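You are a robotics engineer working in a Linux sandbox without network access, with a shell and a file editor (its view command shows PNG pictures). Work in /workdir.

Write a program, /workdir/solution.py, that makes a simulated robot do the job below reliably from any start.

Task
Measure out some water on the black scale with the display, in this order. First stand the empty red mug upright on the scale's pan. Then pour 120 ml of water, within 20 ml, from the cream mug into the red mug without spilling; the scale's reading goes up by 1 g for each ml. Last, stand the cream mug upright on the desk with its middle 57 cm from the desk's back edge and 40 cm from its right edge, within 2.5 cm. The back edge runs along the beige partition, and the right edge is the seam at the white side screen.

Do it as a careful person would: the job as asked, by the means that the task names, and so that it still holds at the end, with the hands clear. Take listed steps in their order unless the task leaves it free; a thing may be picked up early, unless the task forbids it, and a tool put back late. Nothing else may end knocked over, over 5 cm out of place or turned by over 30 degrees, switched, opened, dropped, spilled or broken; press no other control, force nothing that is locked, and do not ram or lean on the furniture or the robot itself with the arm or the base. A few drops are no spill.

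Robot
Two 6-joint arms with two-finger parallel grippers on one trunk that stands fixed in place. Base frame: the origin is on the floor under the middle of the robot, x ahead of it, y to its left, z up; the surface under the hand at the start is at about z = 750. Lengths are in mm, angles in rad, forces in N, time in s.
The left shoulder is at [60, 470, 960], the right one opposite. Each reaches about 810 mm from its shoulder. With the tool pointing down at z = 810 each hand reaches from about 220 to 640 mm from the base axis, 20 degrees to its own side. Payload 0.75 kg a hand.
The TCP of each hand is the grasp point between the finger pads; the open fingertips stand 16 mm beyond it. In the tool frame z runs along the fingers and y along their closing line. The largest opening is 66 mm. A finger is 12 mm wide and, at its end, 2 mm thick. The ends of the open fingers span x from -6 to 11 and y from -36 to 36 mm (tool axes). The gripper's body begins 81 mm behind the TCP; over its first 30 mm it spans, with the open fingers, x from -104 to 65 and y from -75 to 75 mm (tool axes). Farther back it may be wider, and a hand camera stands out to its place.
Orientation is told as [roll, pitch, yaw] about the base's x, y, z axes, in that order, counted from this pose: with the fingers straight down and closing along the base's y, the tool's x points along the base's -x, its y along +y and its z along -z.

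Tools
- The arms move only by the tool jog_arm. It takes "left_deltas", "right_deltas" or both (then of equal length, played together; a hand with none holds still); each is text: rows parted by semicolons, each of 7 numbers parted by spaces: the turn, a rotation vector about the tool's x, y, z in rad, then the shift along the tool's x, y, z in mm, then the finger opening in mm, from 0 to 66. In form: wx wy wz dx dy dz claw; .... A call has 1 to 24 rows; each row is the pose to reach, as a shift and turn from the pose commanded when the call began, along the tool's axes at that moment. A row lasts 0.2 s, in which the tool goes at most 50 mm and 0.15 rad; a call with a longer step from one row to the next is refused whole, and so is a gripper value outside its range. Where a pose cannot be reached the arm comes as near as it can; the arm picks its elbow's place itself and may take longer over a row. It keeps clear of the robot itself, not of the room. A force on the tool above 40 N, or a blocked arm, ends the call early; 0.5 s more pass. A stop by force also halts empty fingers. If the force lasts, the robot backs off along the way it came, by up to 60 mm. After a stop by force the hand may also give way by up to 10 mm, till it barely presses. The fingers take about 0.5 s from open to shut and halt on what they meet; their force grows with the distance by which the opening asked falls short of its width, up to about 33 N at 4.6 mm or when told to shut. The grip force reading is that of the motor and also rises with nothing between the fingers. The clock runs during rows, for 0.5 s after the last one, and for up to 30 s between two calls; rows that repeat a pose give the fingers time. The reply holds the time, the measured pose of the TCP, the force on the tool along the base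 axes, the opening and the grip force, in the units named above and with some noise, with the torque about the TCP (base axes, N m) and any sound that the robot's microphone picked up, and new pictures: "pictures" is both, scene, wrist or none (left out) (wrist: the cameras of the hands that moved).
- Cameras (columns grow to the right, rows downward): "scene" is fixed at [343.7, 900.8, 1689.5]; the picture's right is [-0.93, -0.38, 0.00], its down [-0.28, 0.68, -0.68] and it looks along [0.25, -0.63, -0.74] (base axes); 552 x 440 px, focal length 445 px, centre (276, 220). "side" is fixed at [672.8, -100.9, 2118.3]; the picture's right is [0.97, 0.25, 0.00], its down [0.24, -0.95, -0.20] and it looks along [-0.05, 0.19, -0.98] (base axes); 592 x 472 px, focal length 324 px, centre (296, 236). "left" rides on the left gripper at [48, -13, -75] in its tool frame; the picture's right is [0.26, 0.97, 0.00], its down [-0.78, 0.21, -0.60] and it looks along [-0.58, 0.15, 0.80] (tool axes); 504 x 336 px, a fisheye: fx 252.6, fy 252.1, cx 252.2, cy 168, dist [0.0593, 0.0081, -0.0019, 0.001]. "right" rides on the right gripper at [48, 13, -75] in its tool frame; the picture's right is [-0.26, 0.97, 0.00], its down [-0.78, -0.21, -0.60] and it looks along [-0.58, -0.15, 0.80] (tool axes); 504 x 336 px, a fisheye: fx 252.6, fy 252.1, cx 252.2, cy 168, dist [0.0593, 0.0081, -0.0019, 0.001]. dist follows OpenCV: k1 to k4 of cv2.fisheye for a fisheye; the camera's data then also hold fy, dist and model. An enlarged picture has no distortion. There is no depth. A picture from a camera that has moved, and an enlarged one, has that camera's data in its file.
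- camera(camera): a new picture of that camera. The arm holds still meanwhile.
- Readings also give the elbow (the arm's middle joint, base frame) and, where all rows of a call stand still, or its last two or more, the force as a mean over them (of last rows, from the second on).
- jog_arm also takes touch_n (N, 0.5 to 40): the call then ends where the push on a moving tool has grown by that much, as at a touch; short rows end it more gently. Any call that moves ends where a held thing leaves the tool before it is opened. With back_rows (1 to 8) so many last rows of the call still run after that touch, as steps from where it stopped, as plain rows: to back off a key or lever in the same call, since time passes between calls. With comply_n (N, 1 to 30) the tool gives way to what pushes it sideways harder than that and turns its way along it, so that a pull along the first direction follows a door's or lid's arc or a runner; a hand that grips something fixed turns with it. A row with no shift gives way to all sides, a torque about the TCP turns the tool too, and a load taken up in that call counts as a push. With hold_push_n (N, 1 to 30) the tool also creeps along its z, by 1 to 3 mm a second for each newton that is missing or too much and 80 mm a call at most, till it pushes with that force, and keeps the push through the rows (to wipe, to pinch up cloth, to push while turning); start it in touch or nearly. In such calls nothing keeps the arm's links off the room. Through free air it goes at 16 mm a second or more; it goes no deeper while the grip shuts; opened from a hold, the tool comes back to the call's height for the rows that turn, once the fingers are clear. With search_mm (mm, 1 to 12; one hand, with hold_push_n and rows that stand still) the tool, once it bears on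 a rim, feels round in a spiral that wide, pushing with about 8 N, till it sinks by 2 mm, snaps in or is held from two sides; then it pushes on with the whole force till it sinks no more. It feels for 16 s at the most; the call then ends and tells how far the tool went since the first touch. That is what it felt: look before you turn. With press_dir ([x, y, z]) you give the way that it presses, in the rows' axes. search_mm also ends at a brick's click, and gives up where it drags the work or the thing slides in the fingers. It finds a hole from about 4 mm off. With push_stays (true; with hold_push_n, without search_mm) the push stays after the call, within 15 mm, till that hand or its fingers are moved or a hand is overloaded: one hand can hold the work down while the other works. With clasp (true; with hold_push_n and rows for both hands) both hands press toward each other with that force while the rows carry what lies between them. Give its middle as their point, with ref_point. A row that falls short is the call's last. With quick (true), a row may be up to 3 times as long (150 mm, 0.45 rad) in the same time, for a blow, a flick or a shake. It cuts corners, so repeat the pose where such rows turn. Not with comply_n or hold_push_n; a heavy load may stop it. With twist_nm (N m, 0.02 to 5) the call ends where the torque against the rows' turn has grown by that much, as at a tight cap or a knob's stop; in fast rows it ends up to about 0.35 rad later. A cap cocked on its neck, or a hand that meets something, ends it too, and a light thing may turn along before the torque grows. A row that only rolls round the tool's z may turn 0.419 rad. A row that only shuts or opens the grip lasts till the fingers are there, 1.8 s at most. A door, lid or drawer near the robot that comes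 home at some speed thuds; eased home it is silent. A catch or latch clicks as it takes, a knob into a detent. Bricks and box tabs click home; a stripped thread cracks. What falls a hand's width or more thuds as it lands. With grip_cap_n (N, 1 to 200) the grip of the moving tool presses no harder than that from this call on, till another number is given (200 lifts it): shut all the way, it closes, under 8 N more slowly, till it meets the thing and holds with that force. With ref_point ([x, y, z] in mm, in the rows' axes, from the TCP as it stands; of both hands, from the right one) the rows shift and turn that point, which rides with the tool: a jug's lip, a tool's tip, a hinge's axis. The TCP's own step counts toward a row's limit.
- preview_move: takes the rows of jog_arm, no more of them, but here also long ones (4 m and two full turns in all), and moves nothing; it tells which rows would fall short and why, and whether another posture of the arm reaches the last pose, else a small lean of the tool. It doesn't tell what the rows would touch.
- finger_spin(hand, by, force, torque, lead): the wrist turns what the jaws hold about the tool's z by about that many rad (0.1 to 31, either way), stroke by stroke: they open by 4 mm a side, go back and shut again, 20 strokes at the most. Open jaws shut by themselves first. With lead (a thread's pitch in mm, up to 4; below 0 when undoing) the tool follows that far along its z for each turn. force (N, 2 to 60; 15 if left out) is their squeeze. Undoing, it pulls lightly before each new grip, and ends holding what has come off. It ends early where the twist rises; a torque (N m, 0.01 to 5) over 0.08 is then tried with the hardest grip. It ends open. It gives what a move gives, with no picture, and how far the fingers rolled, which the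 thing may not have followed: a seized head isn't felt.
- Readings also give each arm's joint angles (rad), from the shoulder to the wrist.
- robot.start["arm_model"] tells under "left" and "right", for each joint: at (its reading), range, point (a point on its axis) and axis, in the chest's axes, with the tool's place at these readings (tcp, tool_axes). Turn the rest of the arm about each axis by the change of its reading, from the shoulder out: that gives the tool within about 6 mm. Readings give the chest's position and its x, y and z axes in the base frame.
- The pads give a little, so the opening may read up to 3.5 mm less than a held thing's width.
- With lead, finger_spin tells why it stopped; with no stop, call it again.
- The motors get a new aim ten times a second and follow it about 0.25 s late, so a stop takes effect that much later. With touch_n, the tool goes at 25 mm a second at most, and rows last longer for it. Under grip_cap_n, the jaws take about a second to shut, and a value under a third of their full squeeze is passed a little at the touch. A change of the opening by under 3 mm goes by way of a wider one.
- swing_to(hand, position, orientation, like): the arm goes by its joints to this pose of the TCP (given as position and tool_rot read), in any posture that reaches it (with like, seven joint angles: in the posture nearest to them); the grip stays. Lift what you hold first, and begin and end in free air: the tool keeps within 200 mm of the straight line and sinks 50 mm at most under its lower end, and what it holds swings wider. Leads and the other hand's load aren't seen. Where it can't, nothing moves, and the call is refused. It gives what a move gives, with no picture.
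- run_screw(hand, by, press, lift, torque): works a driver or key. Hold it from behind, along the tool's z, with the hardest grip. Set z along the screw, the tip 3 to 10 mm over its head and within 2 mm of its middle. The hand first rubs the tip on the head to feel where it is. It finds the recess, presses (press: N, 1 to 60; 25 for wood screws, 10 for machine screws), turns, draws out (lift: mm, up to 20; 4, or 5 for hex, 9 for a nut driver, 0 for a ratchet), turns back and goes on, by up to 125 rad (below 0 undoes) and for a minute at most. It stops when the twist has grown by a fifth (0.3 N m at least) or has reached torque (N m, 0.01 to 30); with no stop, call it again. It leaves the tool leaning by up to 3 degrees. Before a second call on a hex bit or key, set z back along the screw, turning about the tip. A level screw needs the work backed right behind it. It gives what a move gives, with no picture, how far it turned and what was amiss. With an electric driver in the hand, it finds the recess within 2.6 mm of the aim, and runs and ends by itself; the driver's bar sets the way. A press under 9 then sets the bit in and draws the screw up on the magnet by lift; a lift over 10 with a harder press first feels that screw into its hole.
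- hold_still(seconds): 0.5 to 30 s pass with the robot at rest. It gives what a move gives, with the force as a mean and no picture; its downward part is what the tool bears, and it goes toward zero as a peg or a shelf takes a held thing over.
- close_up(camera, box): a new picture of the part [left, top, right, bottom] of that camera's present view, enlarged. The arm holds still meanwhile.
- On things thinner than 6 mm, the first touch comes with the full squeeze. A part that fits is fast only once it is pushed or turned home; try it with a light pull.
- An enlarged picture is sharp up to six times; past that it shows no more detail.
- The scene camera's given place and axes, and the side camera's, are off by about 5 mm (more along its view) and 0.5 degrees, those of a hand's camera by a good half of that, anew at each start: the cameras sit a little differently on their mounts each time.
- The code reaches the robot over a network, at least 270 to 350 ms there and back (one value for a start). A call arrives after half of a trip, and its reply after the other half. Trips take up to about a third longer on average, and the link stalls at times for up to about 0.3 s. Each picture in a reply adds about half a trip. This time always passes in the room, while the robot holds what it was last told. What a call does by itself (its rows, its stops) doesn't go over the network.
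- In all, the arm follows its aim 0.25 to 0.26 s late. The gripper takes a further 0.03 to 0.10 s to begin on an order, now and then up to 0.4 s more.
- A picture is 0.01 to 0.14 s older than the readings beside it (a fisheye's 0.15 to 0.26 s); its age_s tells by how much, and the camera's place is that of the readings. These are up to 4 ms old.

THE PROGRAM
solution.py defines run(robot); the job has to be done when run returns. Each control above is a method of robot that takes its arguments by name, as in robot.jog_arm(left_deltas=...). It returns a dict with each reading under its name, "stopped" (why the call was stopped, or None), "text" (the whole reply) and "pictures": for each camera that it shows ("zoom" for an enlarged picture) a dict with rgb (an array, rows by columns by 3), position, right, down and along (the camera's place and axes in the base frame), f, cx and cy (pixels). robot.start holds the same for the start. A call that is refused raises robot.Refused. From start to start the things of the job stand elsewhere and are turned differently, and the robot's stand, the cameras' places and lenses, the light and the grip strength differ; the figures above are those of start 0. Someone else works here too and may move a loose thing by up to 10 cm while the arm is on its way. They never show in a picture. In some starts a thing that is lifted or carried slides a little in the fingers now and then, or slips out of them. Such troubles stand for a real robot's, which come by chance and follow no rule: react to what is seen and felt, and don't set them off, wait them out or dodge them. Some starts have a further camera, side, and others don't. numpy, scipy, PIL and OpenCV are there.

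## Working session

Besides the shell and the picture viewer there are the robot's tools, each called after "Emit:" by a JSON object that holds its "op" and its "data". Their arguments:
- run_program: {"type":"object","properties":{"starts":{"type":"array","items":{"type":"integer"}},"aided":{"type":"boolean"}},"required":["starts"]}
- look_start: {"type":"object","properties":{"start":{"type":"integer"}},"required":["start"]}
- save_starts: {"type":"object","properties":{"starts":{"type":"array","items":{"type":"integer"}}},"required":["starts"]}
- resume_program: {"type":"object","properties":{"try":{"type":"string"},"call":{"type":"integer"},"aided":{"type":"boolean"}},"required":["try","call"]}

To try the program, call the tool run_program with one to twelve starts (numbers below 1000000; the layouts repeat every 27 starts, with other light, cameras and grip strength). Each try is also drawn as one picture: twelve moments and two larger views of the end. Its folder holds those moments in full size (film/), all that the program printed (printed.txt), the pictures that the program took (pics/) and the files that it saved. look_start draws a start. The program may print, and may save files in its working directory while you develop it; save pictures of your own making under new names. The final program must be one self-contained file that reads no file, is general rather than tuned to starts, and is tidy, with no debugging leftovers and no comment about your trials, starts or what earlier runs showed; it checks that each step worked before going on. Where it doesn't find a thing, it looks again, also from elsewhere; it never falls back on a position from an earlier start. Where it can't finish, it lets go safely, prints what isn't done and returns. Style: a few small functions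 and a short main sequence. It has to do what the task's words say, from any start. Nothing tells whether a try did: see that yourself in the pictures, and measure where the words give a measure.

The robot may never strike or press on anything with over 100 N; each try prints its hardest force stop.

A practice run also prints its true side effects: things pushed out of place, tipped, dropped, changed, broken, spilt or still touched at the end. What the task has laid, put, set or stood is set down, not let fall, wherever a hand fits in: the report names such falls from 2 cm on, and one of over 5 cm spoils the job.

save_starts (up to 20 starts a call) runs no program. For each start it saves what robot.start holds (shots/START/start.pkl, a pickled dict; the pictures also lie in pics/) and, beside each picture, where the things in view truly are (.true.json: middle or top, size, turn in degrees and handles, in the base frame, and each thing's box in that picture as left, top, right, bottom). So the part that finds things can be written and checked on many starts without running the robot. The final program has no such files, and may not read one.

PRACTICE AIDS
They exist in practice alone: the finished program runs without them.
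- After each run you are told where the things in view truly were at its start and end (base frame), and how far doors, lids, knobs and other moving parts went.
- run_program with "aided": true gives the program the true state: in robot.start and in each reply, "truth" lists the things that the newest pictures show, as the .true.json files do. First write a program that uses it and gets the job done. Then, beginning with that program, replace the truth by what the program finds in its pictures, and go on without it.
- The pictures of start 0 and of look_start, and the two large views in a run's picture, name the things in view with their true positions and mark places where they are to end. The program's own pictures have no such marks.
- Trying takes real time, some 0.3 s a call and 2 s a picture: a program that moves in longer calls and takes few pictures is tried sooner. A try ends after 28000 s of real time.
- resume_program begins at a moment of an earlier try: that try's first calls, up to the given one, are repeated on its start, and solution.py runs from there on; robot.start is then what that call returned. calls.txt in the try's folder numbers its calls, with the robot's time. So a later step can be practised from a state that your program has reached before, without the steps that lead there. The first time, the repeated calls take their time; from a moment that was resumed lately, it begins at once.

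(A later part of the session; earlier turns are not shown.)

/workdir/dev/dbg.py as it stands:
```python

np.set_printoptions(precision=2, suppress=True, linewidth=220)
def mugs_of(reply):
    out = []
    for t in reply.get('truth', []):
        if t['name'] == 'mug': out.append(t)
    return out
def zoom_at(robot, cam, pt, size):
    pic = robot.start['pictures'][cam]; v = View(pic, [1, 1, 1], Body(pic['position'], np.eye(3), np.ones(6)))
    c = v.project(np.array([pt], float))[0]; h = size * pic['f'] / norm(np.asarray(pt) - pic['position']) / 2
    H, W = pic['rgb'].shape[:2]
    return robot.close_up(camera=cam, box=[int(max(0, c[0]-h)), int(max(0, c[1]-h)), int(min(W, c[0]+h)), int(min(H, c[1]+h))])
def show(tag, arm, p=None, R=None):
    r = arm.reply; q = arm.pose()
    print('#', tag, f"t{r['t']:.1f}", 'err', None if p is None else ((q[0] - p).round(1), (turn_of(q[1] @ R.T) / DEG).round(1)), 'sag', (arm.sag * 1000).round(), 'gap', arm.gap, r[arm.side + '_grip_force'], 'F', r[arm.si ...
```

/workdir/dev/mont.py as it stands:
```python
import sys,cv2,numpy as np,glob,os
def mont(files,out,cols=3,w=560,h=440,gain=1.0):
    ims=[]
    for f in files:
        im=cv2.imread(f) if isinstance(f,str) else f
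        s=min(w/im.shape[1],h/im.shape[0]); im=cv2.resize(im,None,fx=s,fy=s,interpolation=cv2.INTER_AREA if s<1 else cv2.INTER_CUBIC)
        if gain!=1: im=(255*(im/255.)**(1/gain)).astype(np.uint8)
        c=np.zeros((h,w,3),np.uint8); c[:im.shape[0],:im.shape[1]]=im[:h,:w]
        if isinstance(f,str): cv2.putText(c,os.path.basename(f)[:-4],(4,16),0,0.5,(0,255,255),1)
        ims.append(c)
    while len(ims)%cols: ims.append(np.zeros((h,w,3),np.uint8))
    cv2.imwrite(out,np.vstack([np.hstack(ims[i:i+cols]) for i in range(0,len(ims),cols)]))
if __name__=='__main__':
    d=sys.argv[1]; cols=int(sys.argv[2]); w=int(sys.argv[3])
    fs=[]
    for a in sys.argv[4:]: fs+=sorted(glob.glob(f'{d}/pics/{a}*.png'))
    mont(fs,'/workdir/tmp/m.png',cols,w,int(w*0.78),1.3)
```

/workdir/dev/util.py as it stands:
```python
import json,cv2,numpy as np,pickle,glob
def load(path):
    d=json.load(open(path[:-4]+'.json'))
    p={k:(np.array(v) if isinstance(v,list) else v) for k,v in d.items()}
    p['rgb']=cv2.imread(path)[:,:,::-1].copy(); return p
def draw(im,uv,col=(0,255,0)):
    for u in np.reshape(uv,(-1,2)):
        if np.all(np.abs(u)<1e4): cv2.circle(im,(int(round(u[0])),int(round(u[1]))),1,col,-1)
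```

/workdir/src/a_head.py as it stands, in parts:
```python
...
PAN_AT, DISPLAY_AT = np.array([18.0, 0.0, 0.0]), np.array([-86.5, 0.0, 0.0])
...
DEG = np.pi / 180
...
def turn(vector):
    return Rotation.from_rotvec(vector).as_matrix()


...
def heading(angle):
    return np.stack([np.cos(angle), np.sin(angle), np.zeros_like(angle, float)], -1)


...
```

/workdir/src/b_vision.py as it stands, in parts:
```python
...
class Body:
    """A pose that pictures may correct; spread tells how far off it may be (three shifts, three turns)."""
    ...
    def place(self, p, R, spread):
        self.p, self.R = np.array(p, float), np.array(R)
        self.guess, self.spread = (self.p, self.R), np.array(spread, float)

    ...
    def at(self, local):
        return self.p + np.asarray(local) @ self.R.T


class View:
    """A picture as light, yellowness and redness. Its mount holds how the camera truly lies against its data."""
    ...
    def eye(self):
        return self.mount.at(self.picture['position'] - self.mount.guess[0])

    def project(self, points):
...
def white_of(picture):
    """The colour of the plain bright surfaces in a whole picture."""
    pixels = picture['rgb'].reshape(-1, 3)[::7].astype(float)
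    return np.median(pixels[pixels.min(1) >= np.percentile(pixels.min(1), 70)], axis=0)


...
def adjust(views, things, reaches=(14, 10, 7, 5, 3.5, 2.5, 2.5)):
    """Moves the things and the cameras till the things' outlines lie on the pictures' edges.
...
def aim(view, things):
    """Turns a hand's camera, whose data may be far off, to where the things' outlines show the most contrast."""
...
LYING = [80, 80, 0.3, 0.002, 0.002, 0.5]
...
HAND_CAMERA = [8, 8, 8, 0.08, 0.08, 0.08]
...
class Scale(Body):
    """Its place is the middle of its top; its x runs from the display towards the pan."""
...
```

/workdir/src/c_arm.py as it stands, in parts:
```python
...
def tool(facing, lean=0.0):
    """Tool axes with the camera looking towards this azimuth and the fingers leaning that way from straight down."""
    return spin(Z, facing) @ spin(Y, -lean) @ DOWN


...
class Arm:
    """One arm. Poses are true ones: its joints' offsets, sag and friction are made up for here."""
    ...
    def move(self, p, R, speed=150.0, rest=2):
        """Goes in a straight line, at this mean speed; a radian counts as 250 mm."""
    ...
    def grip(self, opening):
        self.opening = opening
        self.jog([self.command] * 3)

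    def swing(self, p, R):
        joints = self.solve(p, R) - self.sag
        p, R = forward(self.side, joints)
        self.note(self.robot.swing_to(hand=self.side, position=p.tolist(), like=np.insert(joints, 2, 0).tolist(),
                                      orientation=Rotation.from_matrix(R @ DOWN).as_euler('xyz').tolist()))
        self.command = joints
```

View /workdir/tmp/m1.png

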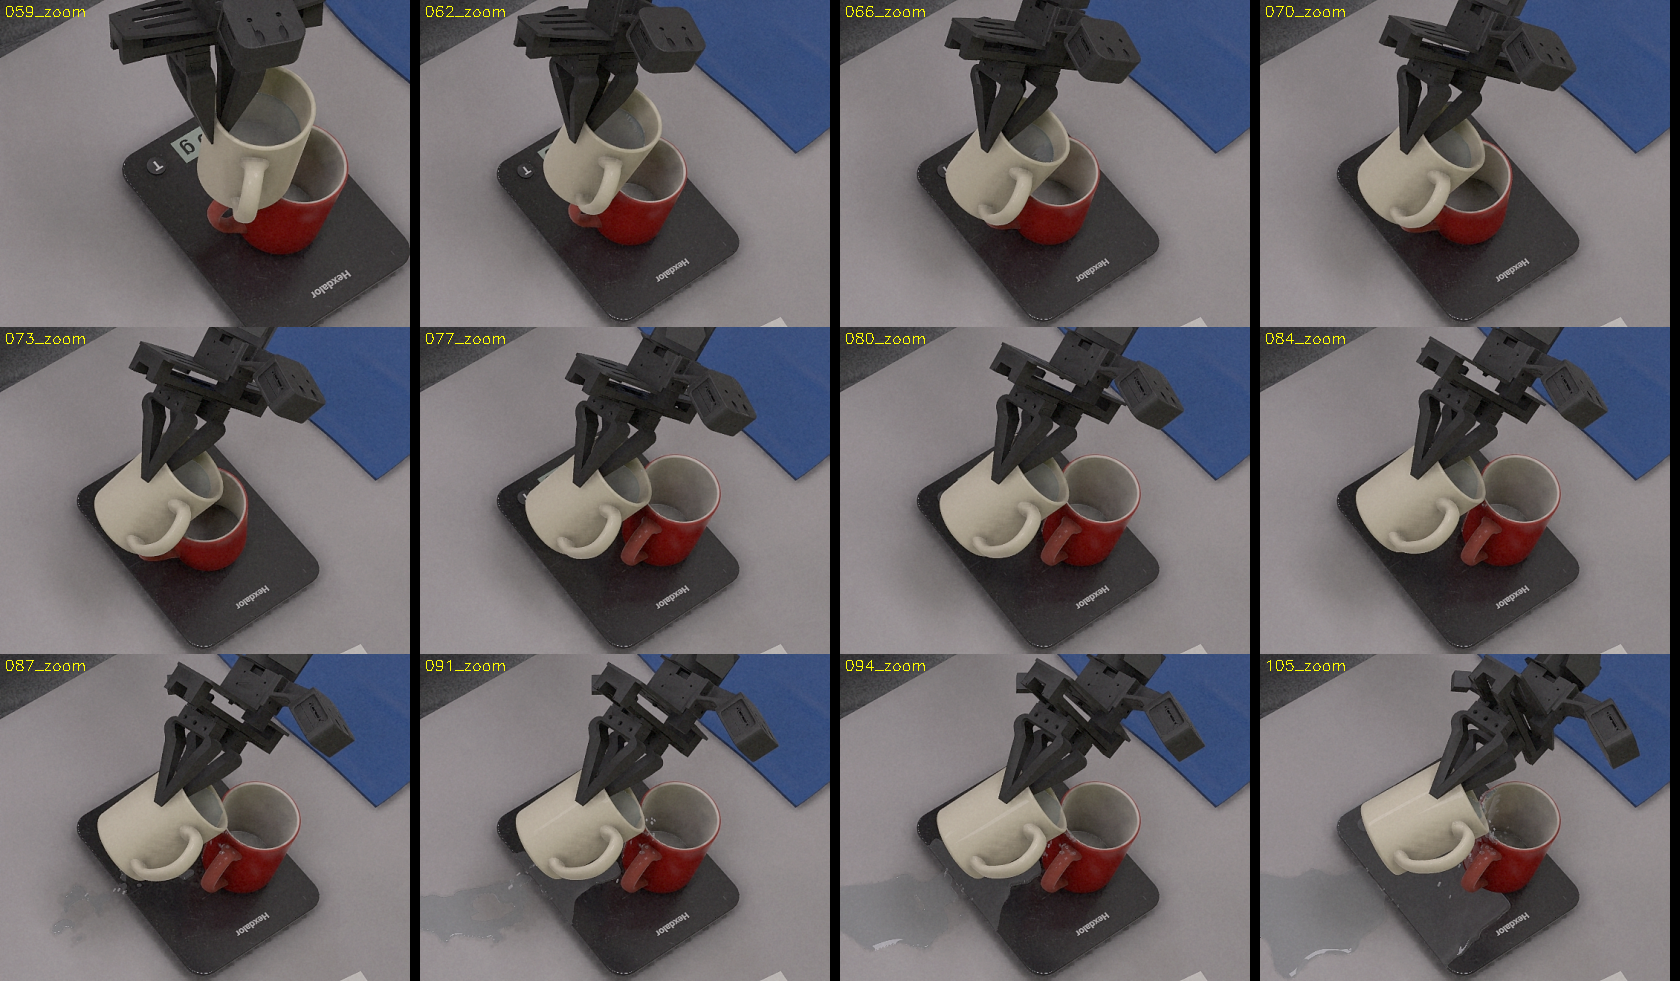

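View /workdir/tmp/m2.png

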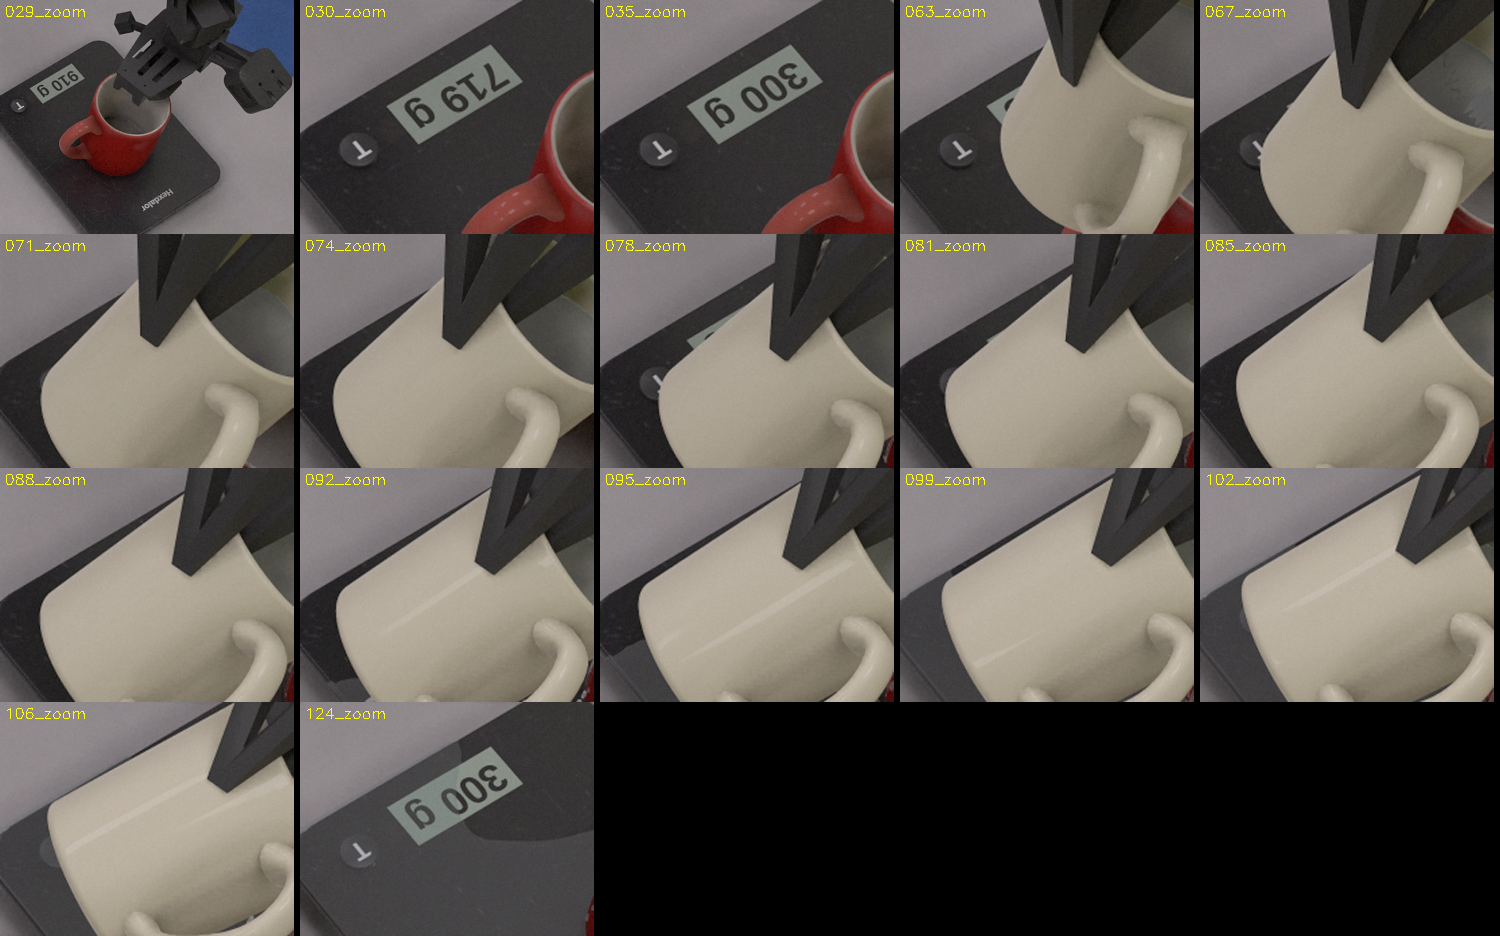

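```bash
cd /workdir && python3 dev/mont.py runs/006_start4 2 820 087 091 098 105 && python3 - <<'E'
import pickle,numpy as np
np.set_printoptions(precision=2,suppress=True,linewidth=200)
for s in range(27):
    d=pickle.load(open(f'shots/{s}/start.pkl','rb'))
    print(s,d['pictures']['scene']['position'].round(),d['pictures']['scene']['along'],d['pictures']['side']['position'].round())
E
cat dev/ls.py dev/t1.py
```

```text
0 [ 344.  901. 1690.] [ 0.25 -0.63 -0.74] [ 673. -101. 2118.]
1 [ 427.  920. 1632.] [ 0.13 -0.69 -0.71] [1045.  315. 2040.]
2 [ 447.  839. 1770.] [ 0.07 -0.59 -0.81] [ 800.  245. 2116.]
3 [ 269. -628. 1834.] [-0.05  0.7  -0.71] [ 811.  -65. 2107.]
4 [ 879. -255. 1906.] [-0.36  0.24 -0.9 ] [ 764.  398. 2120.]
5 [ 647. -777. 2157.] [-0.24  0.61 -0.75] [ 728.  124. 2145.]
6 [ 778. -395. 1810.] [-0.31  0.36 -0.88] [ 772.  625. 2070.]
7 [  722. -1040.  2250.] [-0.23  0.66 -0.71] [ 788.  379. 2084.]
8 [ 739. -555. 1658.] [-0.41  0.63 -0.66] [ 150.  491. 2096.]
9 [ 464.  964. 1593.] [ 0.09 -0.73 -0.68] [ 848. -407. 2047.]
10 [ 394. -569. 1678.] [-0.15  0.71 -0.69] [ 773.  147. 2068.]
11 [ 813. -771. 2110.] [-0.33  0.52 -0.79] [ 671.  -22. 2131.]
12 [ 852. -507. 1697.] [-0.43  0.58 -0.69] [ 773.  372. 2124.]
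13 [ 772. -375. 1834.] [-0.29  0.32 -0.9 ] [ 882.  402. 2069.]
14 [ 253. -603. 1854.] [ 0.    0.69 -0.73] [ 455.   86. 2198.]
15 [ 156. -940. 1991.] [ 0.07  0.68 -0.73] [ 724.  -27. 2140.]
16 [ 347.  828. 1751.] [ 0.18 -0.6  -0.78] [ 864.   35. 2132.]
17 [ 169. -898. 2031.] [ 0.04  0.65 -0.76] [ 685.   29. 2132.]
18 [ 409. -688. 1784.] [-0.14  0.7  -0.7 ] [ 602. -130. 2138.]
19 [ 694. -552. 1678.] [-0.35  0.6  -0.72] [ 749.  625. 2082.]
20 [ 526. -660. 1531.] [-0.26  0.78 -0.57] [ 692.  -20. 2045.]
21 [ 793. -413. 1790.] [-0.33  0.39 -0.86] [ 672.  538. 2110.]
22 [ 299. -624. 1822.] [-0.01  0.69 -0.72] [ 666.   17. 2150.]
23 [ 746. -497. 1725.] [-0.4   0.56 -0.72] [ 727.  245. 2112.]
24 [ 320. -493. 1949.] [ 0.11  0.54 -0.84] [  64.   69. 2120.]
25 [ 584. -515. 1922.] [-0.28  0.56 -0.78] [ 249.  -41. 2142.]
26 [ 639. -569. 1648.] [-0.34  0.65 -0.68] [ 546.   86. 2102.]
import pickle,json,glob,numpy as np,sys,os
def things(s):
    th={}
    for f in sorted(glob.glob(f'/workdir/shots/{s}/pics/*.true.json')):
        for t in json.load(open(f))['things']:
            th[(t['name'],tuple(t.get('centre',t.get('top'))))]=t
    return list(th.values())
if __name__=='__main__':
  for s in range(27):
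    th=things(s)
    d=[t for t in th if t['name']=='spare desk'][0]
    p=[t for t in th if t['name']=='post scale pan'][0]
    m=[t for t in th if t['name']=='mug']
    a=np.radians(d['yaw']); ex=np.array([np.cos(a),np.sin(a)]); ey=np.array([-ex[1],ex[0]])
    goal=np.array(d['top'][:2])+ex*(550-400)+ey*(330-570)
    m.sort(key=lambda t:t['yaw']==d['yaw'])
    print(s,'desk',d['top'][:2],d['yaw'],'pan',p['top'][:2],p['yaw'],'red',m[0]['centre'][:2],m[0]['yaw'],'cream',m[1]['centre'][:2],m[1]['yaw'],'goal',goal.round())
import sys,time; sys.path.insert(0,'/workdir/dev')
exec(open('/workdir/src/a_head.py').read()+open('/workdir/src/b_vision.py').read())
from ls import things
import pickle
from util import draw
from mont import mont
np.set_printoptions(precision=2,suppress=True,linewidth=200)
def truth(s):
    th=things(s); d=[t for t in th if t['name']=='spare desk'][0]; p=[t for t in th if t['name']=='post scale pan'][0]
    m=sorted([t for t in th if t['name']=='mug'],key=lambda t:t['yaw']==d['yaw'])
    out={}
    for n,t in zip(('red','cream'),m):
        c=np.array(t['centre'])-19*heading(t['yaw']*DEG); c[2]=750; out[n]=(c,t['yaw']*DEG)
    a=(p['yaw']+90)*DEG; out['scale']=(np.array(p['top'])-18*heading(a),a)
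    a=(d['yaw']+90)*DEG; out['desk']=(np.array(d['top'])+390*heading(a)+610*heading(a-np.pi/2),a)
    return out
def overlay(v,ths):
    im=v.picture['rgb'][:,:,::-1].copy()
    for t in ths:
        for c in t.curves(v.eye()): draw(im,v.project(c[0]))
    return im
if __name__=='__main__':
  for s in range(34):
    st=pickle.load(open(f'/workdir/shots/{s}/start.pkl','rb')); T=truth(s)
    for cam in sys.argv[1:]:
        pic=st['pictures'][cam]; t0=time.time()
        v=View(pic,white_of(pic),Body(pic['position'],np.eye(3),np.array(FIXED_CAMERA)*0.001))
        out=f'{s:2d} {cam} '
        for th in (Mug('red'),Mug('cream'),Scale()):
            pl=grid(np.arange(140,820,6),np.arange(-480,640,6),[th.p[2]]).reshape(-1,3)
            res=[]
            for c in th.candidates(v,pl):
                th.place(*(c if th.name=='scale' else (c,np.eye(3))),th.spread)
                sh=adjust([v],[th])[0,0]; res.append((sh,th.p,th.R))
            b=max(res,key=lambda r:r[0]); th.place(b[1],b[2],th.spread)
            m=th.find_handle([v]) if th.name!='scale' else 0
            out+=f"| {th.name} {np.array([r[0] for r in res])} {(th.p-T[th.name][0])[:2].round().astype(int)} {wrap(azimuth(th.R[:,0])-T[th.name][1])/DEG:.0f} {m:.2f} "
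        print(out,f'{time.time()-t0:.1f}')
```

View /workdir/tmp/m.png

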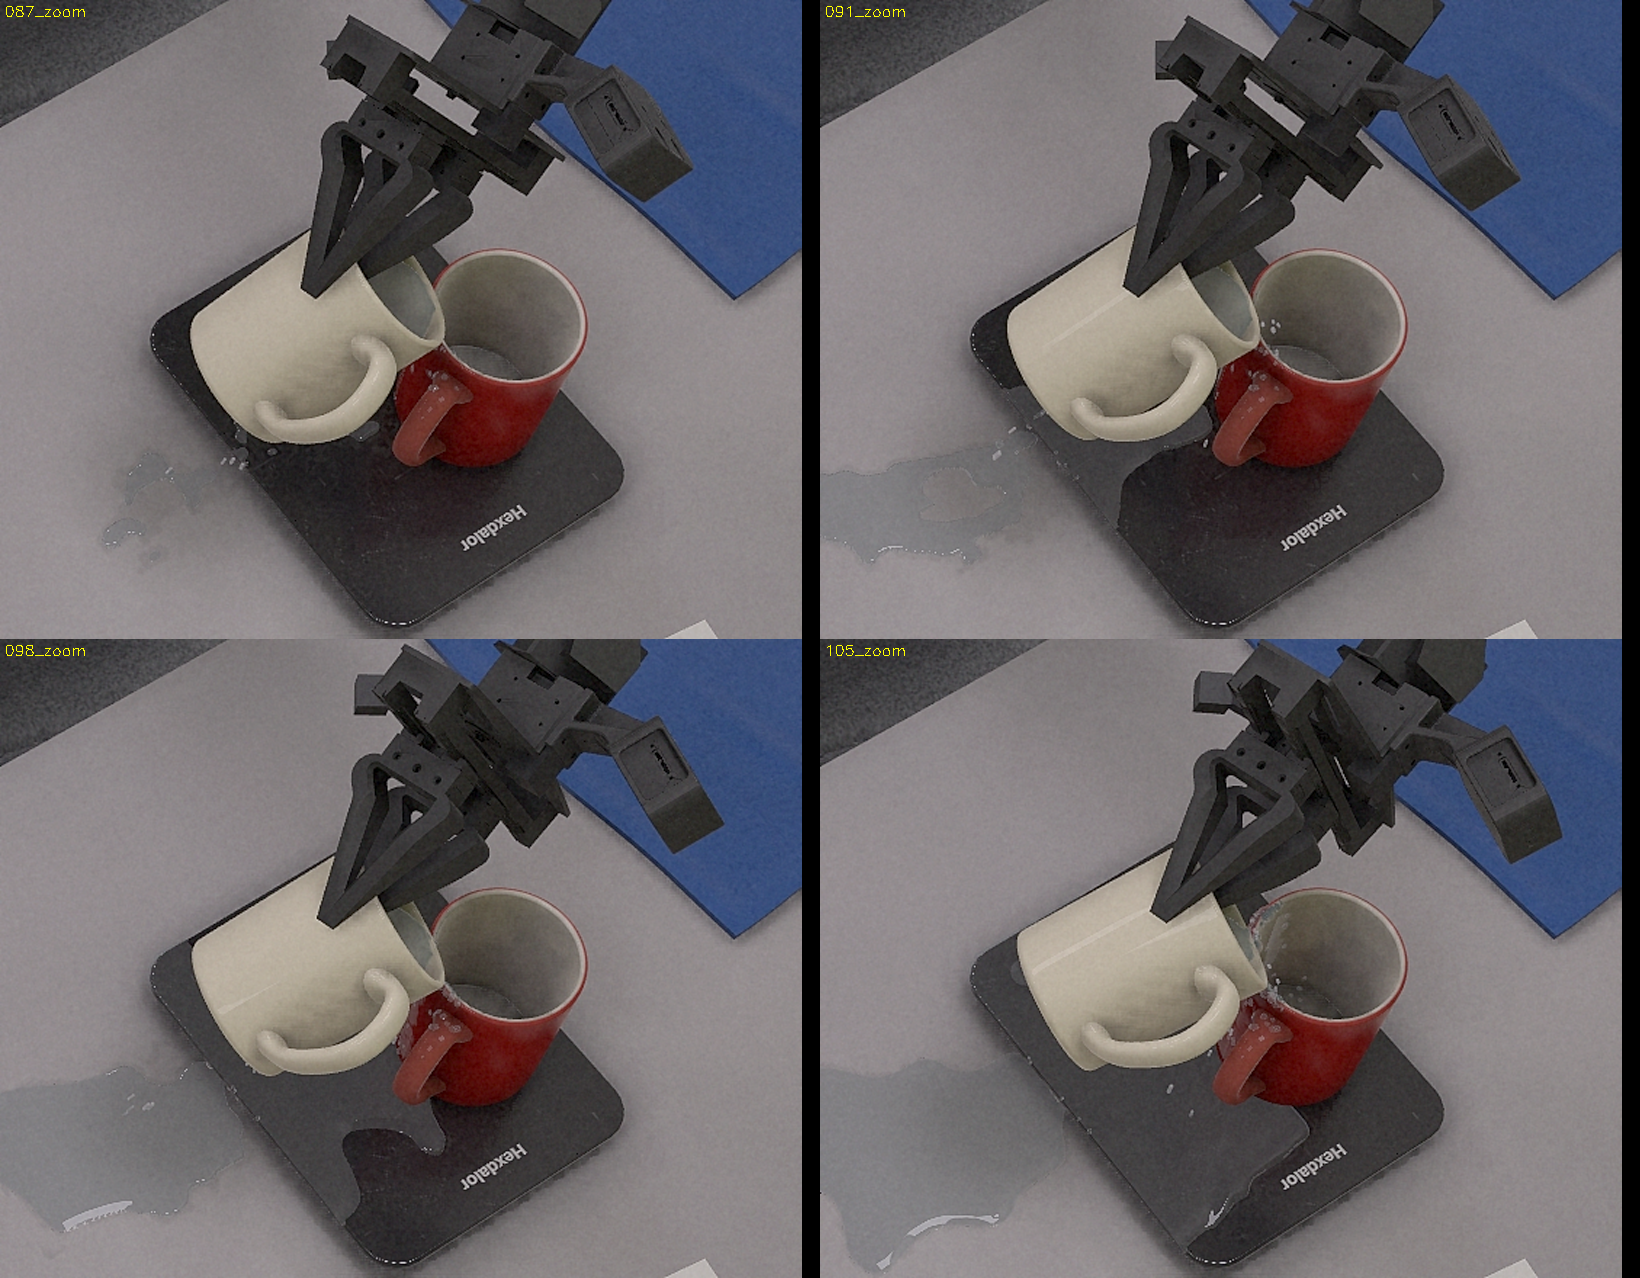

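```bash
cd /workdir && cat > dev/e4.py <<'E'
def run(robot):
    L, Rr = Arm(robot, 'left'), Arm(robot, 'right')
    L.offsets = np.array([-2.71, -0.32, 0.16, 7.64, -1.17, 0.94]) * DEG
    Rr.swing(np.array([330., -330, 1150]), tool(0.5))
    def go(tag, p, R, **kw):
        L.move(p, R, **kw); show(tag, L, p, R)
    def truth(cam='scene', pt=None, size=260):
        r = zoom_at(robot, cam, L.pose()[0] - 30 * Z if pt is None else pt, size)
        ms = mugs_of(r)
        print('   ', [(m['centre'], m['yaw'], m['tilt'], m['foot_top_z'], {k: v for k, v in m.items() if k not in ('name', 'centre', 'size', 'yaw', 'tilt', 'foot_top_z', 'handles', 'box')}) for m in ms], L.pose()[0].round(1))
        return [np.array(m['centre']) - 19 * heading(m['yaw'] * DEG) for m in sorted(ms, key=lambda m: m['centre'][2])]
    red, cream, pan = np.array([340.7, 132.2, 750]), np.array([480., 20, 750]), np.array([537., 320, 768])
    az = -0.9; R = tool(az); g = red + 37 * heading(az + np.pi / 2) + 80 * Z
    L.swing(g + 150 * Z, R); show('swing', L, g + 150 * Z, R)
    go('pre', g + 60 * Z, R); go('pre2', g + 60 * Z, R); L.grip(36)
    go('down', g, R, speed=60); go('down2', g, R)
    L.grip(0); show('shut', L, g, R); truth()
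    go('up', g + 60 * Z, R, speed=60)
    az = 1.5; R = tool(az); g = pan + 37 * heading(az + np.pi / 2) + 80 * Z
    go('over', g + 30 * Z, R); go('over2', g + 30 * Z, R); truth()
    go('set', g - 4 * Z, R, speed=30); truth()
    L.grip(36); go('away', g + 100 * Z, R); red = truth()[0]; red[2] = 768
    az = -0.9; R = tool(az, 30 * DEG); g = cream + 37 * heading(az - np.pi / 2) + 83 * Z
    go('pre', g - 70 * R[:, 2] + 40 * Z, R); go('pre2', g - 60 * R[:, 2], R)
    go('down', g, R, speed=60); go('down2', g, R); robot.camera(camera='left'); truth()
    L.grip(0); show('shut', L, g, R); truth()
    go('up', g + 60 * Z, R, speed=60); go('up3', g + 150 * Z, R, speed=60); robot.camera(camera='left'); c = truth()[-1]
    p1, R1 = L.pose()
    lip_local = R1.T @ (c + 47.5 * Z + 39 * heading(az + np.pi / 2) - p1); print('lip', lip_local)
    az = -0.35; R0 = tool(az, 30 * DEG); d = heading(az + np.pi / 2)
    def pose(theta):
        R = turn(np.cross(Z, d) * theta) @ R0
        lip = red + 95 * Z - 13 * d + Z * min(12 + 26 / np.tan(max(theta, 5 * DEG)), 12 + 95 * np.cos(theta))
        return lip - R @ lip_local, R
    go('to', *pose(0), speed=100); go('to2', *pose(0)); truth(); robot.camera(camera='left')
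    Rr.swing(np.array([300., 20, 960]), tool(62 * DEG, 20 * DEG))
    pic = robot.camera(camera='right')['pictures']['right']
    v = View(pic, white_of(robot.start['pictures']['scene']), Body(pic['position'], np.eye(3), HAND_CAMERA))
    sc = Scale(); sc.place(pan - 18 * X, np.eye(3), np.array(LYING) * 0.01)
    aim(v, [sc]); print(adjust([v], [sc]))
    c = v.project(sc.at([DISPLAY_AT]))[0]; box = [int(c[0] - 42), int(c[1] - 28), int(c[0] + 42), int(c[1] + 28)]
    c = v.project(np.array([red + 90 * Z - 30 * d]))[0]; box2 = [int(c[0] - 90), max(0, int(c[1] - 60)), int(c[0] + 90), int(c[1] + 60)]
    for a in (15, 25, 35, 42, 45, 48, 51, 54, 57, 60, 63, 66, 69):
        go(f'tilt{a}', *pose(a * DEG), speed=60)
        robot.close_up(camera='right', box=box)
        if a >= 42:
            robot.close_up(camera='right', box=box2); robot.close_up(camera='right', box=box)
            robot.hold_still(seconds=2); robot.close_up(camera='right', box=box)
        truth(pt=pan + 90 * Z - 30 * X, size=330)
        if a in (42, 60): robot.camera(camera='left'); robot.camera(camera='right')
    print(L.reply['text'])
    for a in (45, 25, 0):
        go(f'tilt{a}', *pose(a * DEG), speed=60); truth(pt=pan + 90 * Z - 30 * X, size=330)
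    robot.close_up(camera='right', box=box)
    Rr.swing(np.array([330., -330, 1150]), tool(0.5))
    az = -0.7; R = tool(az, 30 * DEG); g = np.array([430, 160, 750]) + 37 * heading(az - np.pi / 2) + 83 * Z
    go('over', g + 140 * Z, R, speed=100); go('low', g + 20 * Z, R, speed=80); truth(); go('set', g - 3 * Z, R, speed=30); truth()
    L.grip(36); truth(); go('away', g - 80 * R[:, 2], R); truth(pt=pan - 104 * X, size=110)
E
cat src/a_head.py src/b_vision.py src/c_arm.py dev/dbg.py dev/e4.py > solution.py
```

```text
(no output)
```

Emit:
{"op": "run_program", "data": {"starts": [4], "aided": true}}

```text
start 4: the program crashed; ended at 67 s after 32 calls; force stops 0; side effects: mug is still touched; picture: runs/007_start4/film.png
truly, at the start (base frame, mm): mug middle [327.0, 119.0, 797.0], turned -136.0 degrees; post scale pan top [537.0, 320.0, 768.0], turned -90.0 degrees; mug middle [480.0, 1.0, 797.0], turned -90.0 degrees; spare desk top [610.0, 360.0, 750.0], turned -90.0 degrees; usb stick middle [340.0, -20.0, 754.0], turned -50.0 degrees; post scale tare button middle [433.0, 265.0, 769.0], slid to -0.0 (shut 0.0, open 2.0); post scale middle [519.0, 320.0, 759.0], turned -90.0 degrees; eraser middle [549.0, -40.0, 756.0], turned -90.0 degrees
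truly, at the end (base frame, mm): mug middle [553.0, 315.0, 815.0], turned -11.0 degrees; post scale pan top [537.0, 320.0, 768.0], turned -90.0 degrees; mug middle [481.0, 7.0, 949.0], turned -75.0 degrees; spare desk top [610.0, 360.0, 750.0], turned -90.0 degrees; eraser middle [549.0, -40.0, 756.0], turned -90.0 degrees; usb stick middle [340.0, -20.0, 754.0], turned -50.0 degrees; post scale tare button middle [433.0, 265.0, 769.0], slid to -0.0 (shut 0.0, open 2.0); memo sheet middle [760.0, -20.0, 750.0], its own corners [[648.0, 43.0, 750.0], [663.0, -105.0, 750.0], [872.0, -83.0, 751.0], [857.0, 65.0, 751.0]], 100% lying open; post scale middle [519.0, 320.0, 759.0], turned -90.0 degrees
truly, parts that move: post scale tare button slides from 0 (shut) to 2 (open) mm: -0 at the start, -0 to -0 on the way, -0 at the end
0, 816.0], -11.0, 1, [768.0, 865.0], {}), ([480.0, 1.0, 797.0], -90.0, 0, [750.0, 845.0], {})] [502.  322.4 849.5]
# away t38.9 err (array([ 1. , -0.5, -0.9]), array([ 0.1, -0.1, -0.3])) sag [ 2. 23.  5. -1.  1.  0.] gap 35.6 0.0 F [-3.6, 1.0, -3.8] None 
    [([553.0, 315.0, 815.0], -11.0, 0, [768.0, 863.0], {}), ([480.0, 1.0, 797.0], -90.0, 0, [750.0, 845.0], {})] [501.1 322.1 947.1]
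# pre t48.2 err (array([ 0.8, -0.3,  1.6]), array([-0.2, -0.1, -0.1])) sag [ 0. 21.  4.  3. -1. -6.] gap 35.6 0.0 F [2.2, -3.1, -0.1] None 
# pre2 t50.5 err (array([-1.4,  2.1, -4.4]), array([0.6, 0.4, 0.2])) sag [ 1. 25.  9. -2.  3.  3.] gap 35.6 0.0 F [-1.2, 2.7, -1.8] None 
# down t53.4 err (array([ 1.6, -1.6,  2.5]), array([-0.5,  0. , -0.3])) sag [  0.  26.   1.  15.   4. -16.] gap 35.6 0.1 F [-3.0, 2.5, -2.1] None 
# down2 t55.4 err (array([ 0.6,  3. , -2.6]), array([ 0.7, -0.2,  0.2])) sag [ 0. 26.  7. -4.  4. -3.] gap 35.6 0.1 F [-4.5, 5.1, -2.6] None 
    [([553.0, 315.0, 815.0], -11.0, 0, [768.0, 863.0], {}), ([480.0, 1.0, 797.0], -90.0, 0, [750.0, 845.0], {})] [451.6   0.  830.4]
# shut t58.4 err (array([ 0.8,  2.5, -1.3]), array([ 0.4, -0.1,  0.3])) sag [ 0. 26.  7. -4.  4. -3.] gap 5.3 30.5 F [-3.9, 5.6, 0.2] None 
    [([553.0, 315.0, 815.0], -11.0, 0, [768.0, 863.0], {}), ([482.0, 10.0, 799.0], -74.0, 3, [749.0, 849.0], {})] [451.9  -0.5 831.7]
# up t61.9 err (array([ -2. ,   1.2, -14.7]), array([0.8, 1.4, 0.5])) sag [-0. 50.  7.  3.  7.  4.] gap 4.8 30.0 F [12.3, -17.2, -5.1] None 
# up3 t65.7 err (array([-0.8,  0.8, -0.5]), array([ 0.4, -0. , -0.1])) sag [ 0. 49.  7. -2. 13.  4.] gap 4.7 30.6 F [-4.1, 5.3, -10.5] None 
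    [([553.0, 315.0, 815.0], -11.0, 0, [768.0, 863.0], {}), ([481.0, 7.0, 949.0], -75.0, 5, [895.0, 1003.0], {})] [450.2  -2.2 982.5]
lip [ -1.84  76.48 -14.61]
Traceback (most recent call last):
  File "solution.py", line 529, in run
    go('to', *pose(0), speed=100); go('to2', *pose(0)); truth(); robot.camera(camera='left')
    ~~^^^^^^^^^^^^^^^^^^^^^^^^^^^
  File "solution.py", line 500, in go
    L.move(p, R, **kw); show(tag, L, p, R)
    ~~~~~~^^^^^^^^^^^^
  File "solution.py", line 456, in move
    raise Failure(f'the {self.side} hand cannot reach {p.round()}')
<run_path>.Failure: the left hand cannot reach [455. -66. 956.]
```

```bash
cd /workdir && sed -i 's/red = truth()\[0\]/red = truth()[-1]/; s/g = cream + 37 \* heading(az - np.pi \/ 2) + 83 \* Z/g = cream + 37 * heading(az - np.pi \/ 2) + 83 * Z + 8 * heading(az)/; s/g = red + 37 \* heading(az + np.pi \/ 2) + 80 \* Z/g = red + 37 * heading(az + np.pi \/ 2) + 80 * Z + 6 * heading(az)/' dev/e4.py && cat src/a_head.py src/b_vision.py src/c_arm.py dev/dbg.py dev/e4.py > solution.py
```

```text
(no output)
```

Emit:
{"op": "run_program", "data": {"starts": [4], "aided": true}}

```text
start 4: the program ran to its end; ended at 204 s after 138 calls; force stops 0; side effects: spilled 56 ml or g; something was spilt; picture: runs/008_start4/film.png
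truly, at the start (base frame, mm): mug middle [327.0, 119.0, 797.0], turned -136.0 degrees; post scale pan top [537.0, 320.0, 768.0], turned -90.0 degrees; mug middle [480.0, 1.0, 797.0], turned -90.0 degrees; spare desk top [610.0, 360.0, 750.0], turned -90.0 degrees; usb stick middle [340.0, -20.0, 754.0], turned -50.0 degrees; post scale tare button middle [433.0, 265.0, 769.0], slid to -0.0 (shut 0.0, open 2.0); post scale middle [519.0, 320.0, 759.0], turned -90.0 degrees; eraser middle [549.0, -40.0, 756.0], turned -90.0 degrees
truly, at the end (base frame, mm): mug middle [552.0, 326.0, 815.0], turned -5.0 degrees; post scale pan top [537.0, 320.0, 768.0], turned -90.0 degrees; mug middle [436.0, 138.0, 797.0], turned -84.0 degrees; spare desk top [610.0, 360.0, 750.0], turned -90.0 degrees; post scale tare button middle [433.0, 265.0, 769.0], slid to -0.0 (shut 0.0, open 2.0); usb stick middle [340.0, -20.0, 754.0], turned -50.0 degrees; post scale middle [519.0, 320.0, 759.0], turned -90.0 degrees; eraser middle [549.0, -40.0, 756.0], turned -90.0 degrees
truly, parts that move: post scale tare button slides from 0 (shut) to 2 (open) mm: -0 at the start, -0 to -0 on the way, -0 at the end
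086, 0.476, 0.0, 1.766, 1.33, 1.21, -0.813]
left_elbow: [250.0, 453.9, 1199.0]
right_position: [300.4, 19.7, 961.5]
right_tool_rot: [0.002, -0.351, 1.079]
right_ft_force: [-0.2, -0.5, 1.3]
right_wrist_torque: [-0.02, -0.01, 0.0]
right_opening: 66.0
right_grip_force: 0.1
right_joint angles: [1.119, 0.443, 0.0, 1.318, -0.014, 1.031, 0.044]
right_elbow: [140.1, -306.0, 1206.0]
left joints allow a turn about the tool's z of: [2.094, -3.84]
chest position: [-0.1, -0.0, 959.9]
chest axes: [[1.0, 0.0, -0.0001], [0.0, 1.0, 0.0], [0.0001, 0.0, 1.0]]
# tilt45 t176.5 err (array([-2.5, -1. , -4.5]), array([ 0. ,  0.6, -0.1])) sag [  2.  33.  11. -11.  -4.  -2.] gap 6.1 29.3 F [4.3, -1.7, -5.5] None 
    [([552.0, 318.0, 815.0], 0.0, 0, [768.0, 863.0], {}), ([522.0, 238.0, 898.0], -52.0, 40, [817.0, 978.0], {})] [513.  243.9 941.8]
# tilt25 t180.5 err (array([ 0.8, -0.1,  1.3]), array([-0.3,  0.1,  0.1])) sag [-0. 33.  7. -4. -1. -3.] gap 5.8 30.4 F [6.9, -2.5, -5.0] None 
    [([552.0, 318.0, 815.0], 0.0, 0, [768.0, 863.0], {}), ([527.0, 238.0, 910.0], -56.0, 26, [836.0, 983.0], {})] [512.3 233.7 953.6]
# tilt0 t184.8 err (array([-2.1, -1.4,  0.2]), array([-0.4,  0.7,  0.5])) sag [ 2. 33.  4.  5. 10.  5.] gap 5.8 30.4 F [7.6, -6.4, -0.2] None 
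    [([552.0, 326.0, 815.0], -5.0, 0, [768.0, 863.0], {}), ([529.0, 251.0, 922.0], -61.0, 7, [867.0, 977.0], {})] [508.6 230.3 958.6]
# over t191.5 err (array([-1.5,  1.6, -2.1]), array([ 0.3,  0.1, -0.1])) sag [ 3. 30. 13.  2.  8.  5.] gap 5.6 30.0 F [0.0, -1.0, -5.4] None 
# low t194.8 err (array([ 2.6, -1. ,  2.7]), array([-0.2, -0.5,  0.2])) sag [  3.  29.   7. -12.   8.  19.] gap 5.6 30.2 F [1.9, -1.1, -4.6] None 
    [([552.0, 326.0, 815.0], -5.0, 0, [768.0, 863.0], {}), ([434.0, 143.0, 820.0], -81.0, 7, [764.0, 876.0], {})] [408.8 130.7 855.7]
# set t198.0 err (array([ 1. , -3. ,  7.7]), array([-0.8, -0.8, -0.3])) sag [  3.  14.   8. -13.   2.  19.] gap 5.5 29.7 F [-5.4, 5.6, -0.5] None 
    [([552.0, 326.0, 815.0], -5.0, 0, [768.0, 863.0], {}), ([433.0, 141.0, 803.0], -82.0, 7, [747.0, 859.0], {})] [407.1 128.7 837.7]
    [([552.0, 326.0, 815.0], -5.0, 0, [768.0, 863.0], {}), ([436.0, 138.0, 797.0], -83.0, 0, [750.0, 845.0], {})] [408.4 129.1 838.1]
# away t203.5 err (array([-1.3,  0.7, -1.8]), array([ 0.1,  0.1, -0.5])) sag [ 2. 15. 13. -3. -2.  1.] gap 35.5 0.0 F [-3.2, 1.8, -2.7] None 
    [([552.0, 326.0, 815.0], -5.0, 0, [768.0, 863.0], {}), ([436.0, 138.0, 797.0], -84.0, 0, [750.0, 845.0], {})] [374.3 158.1 900.5]
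```

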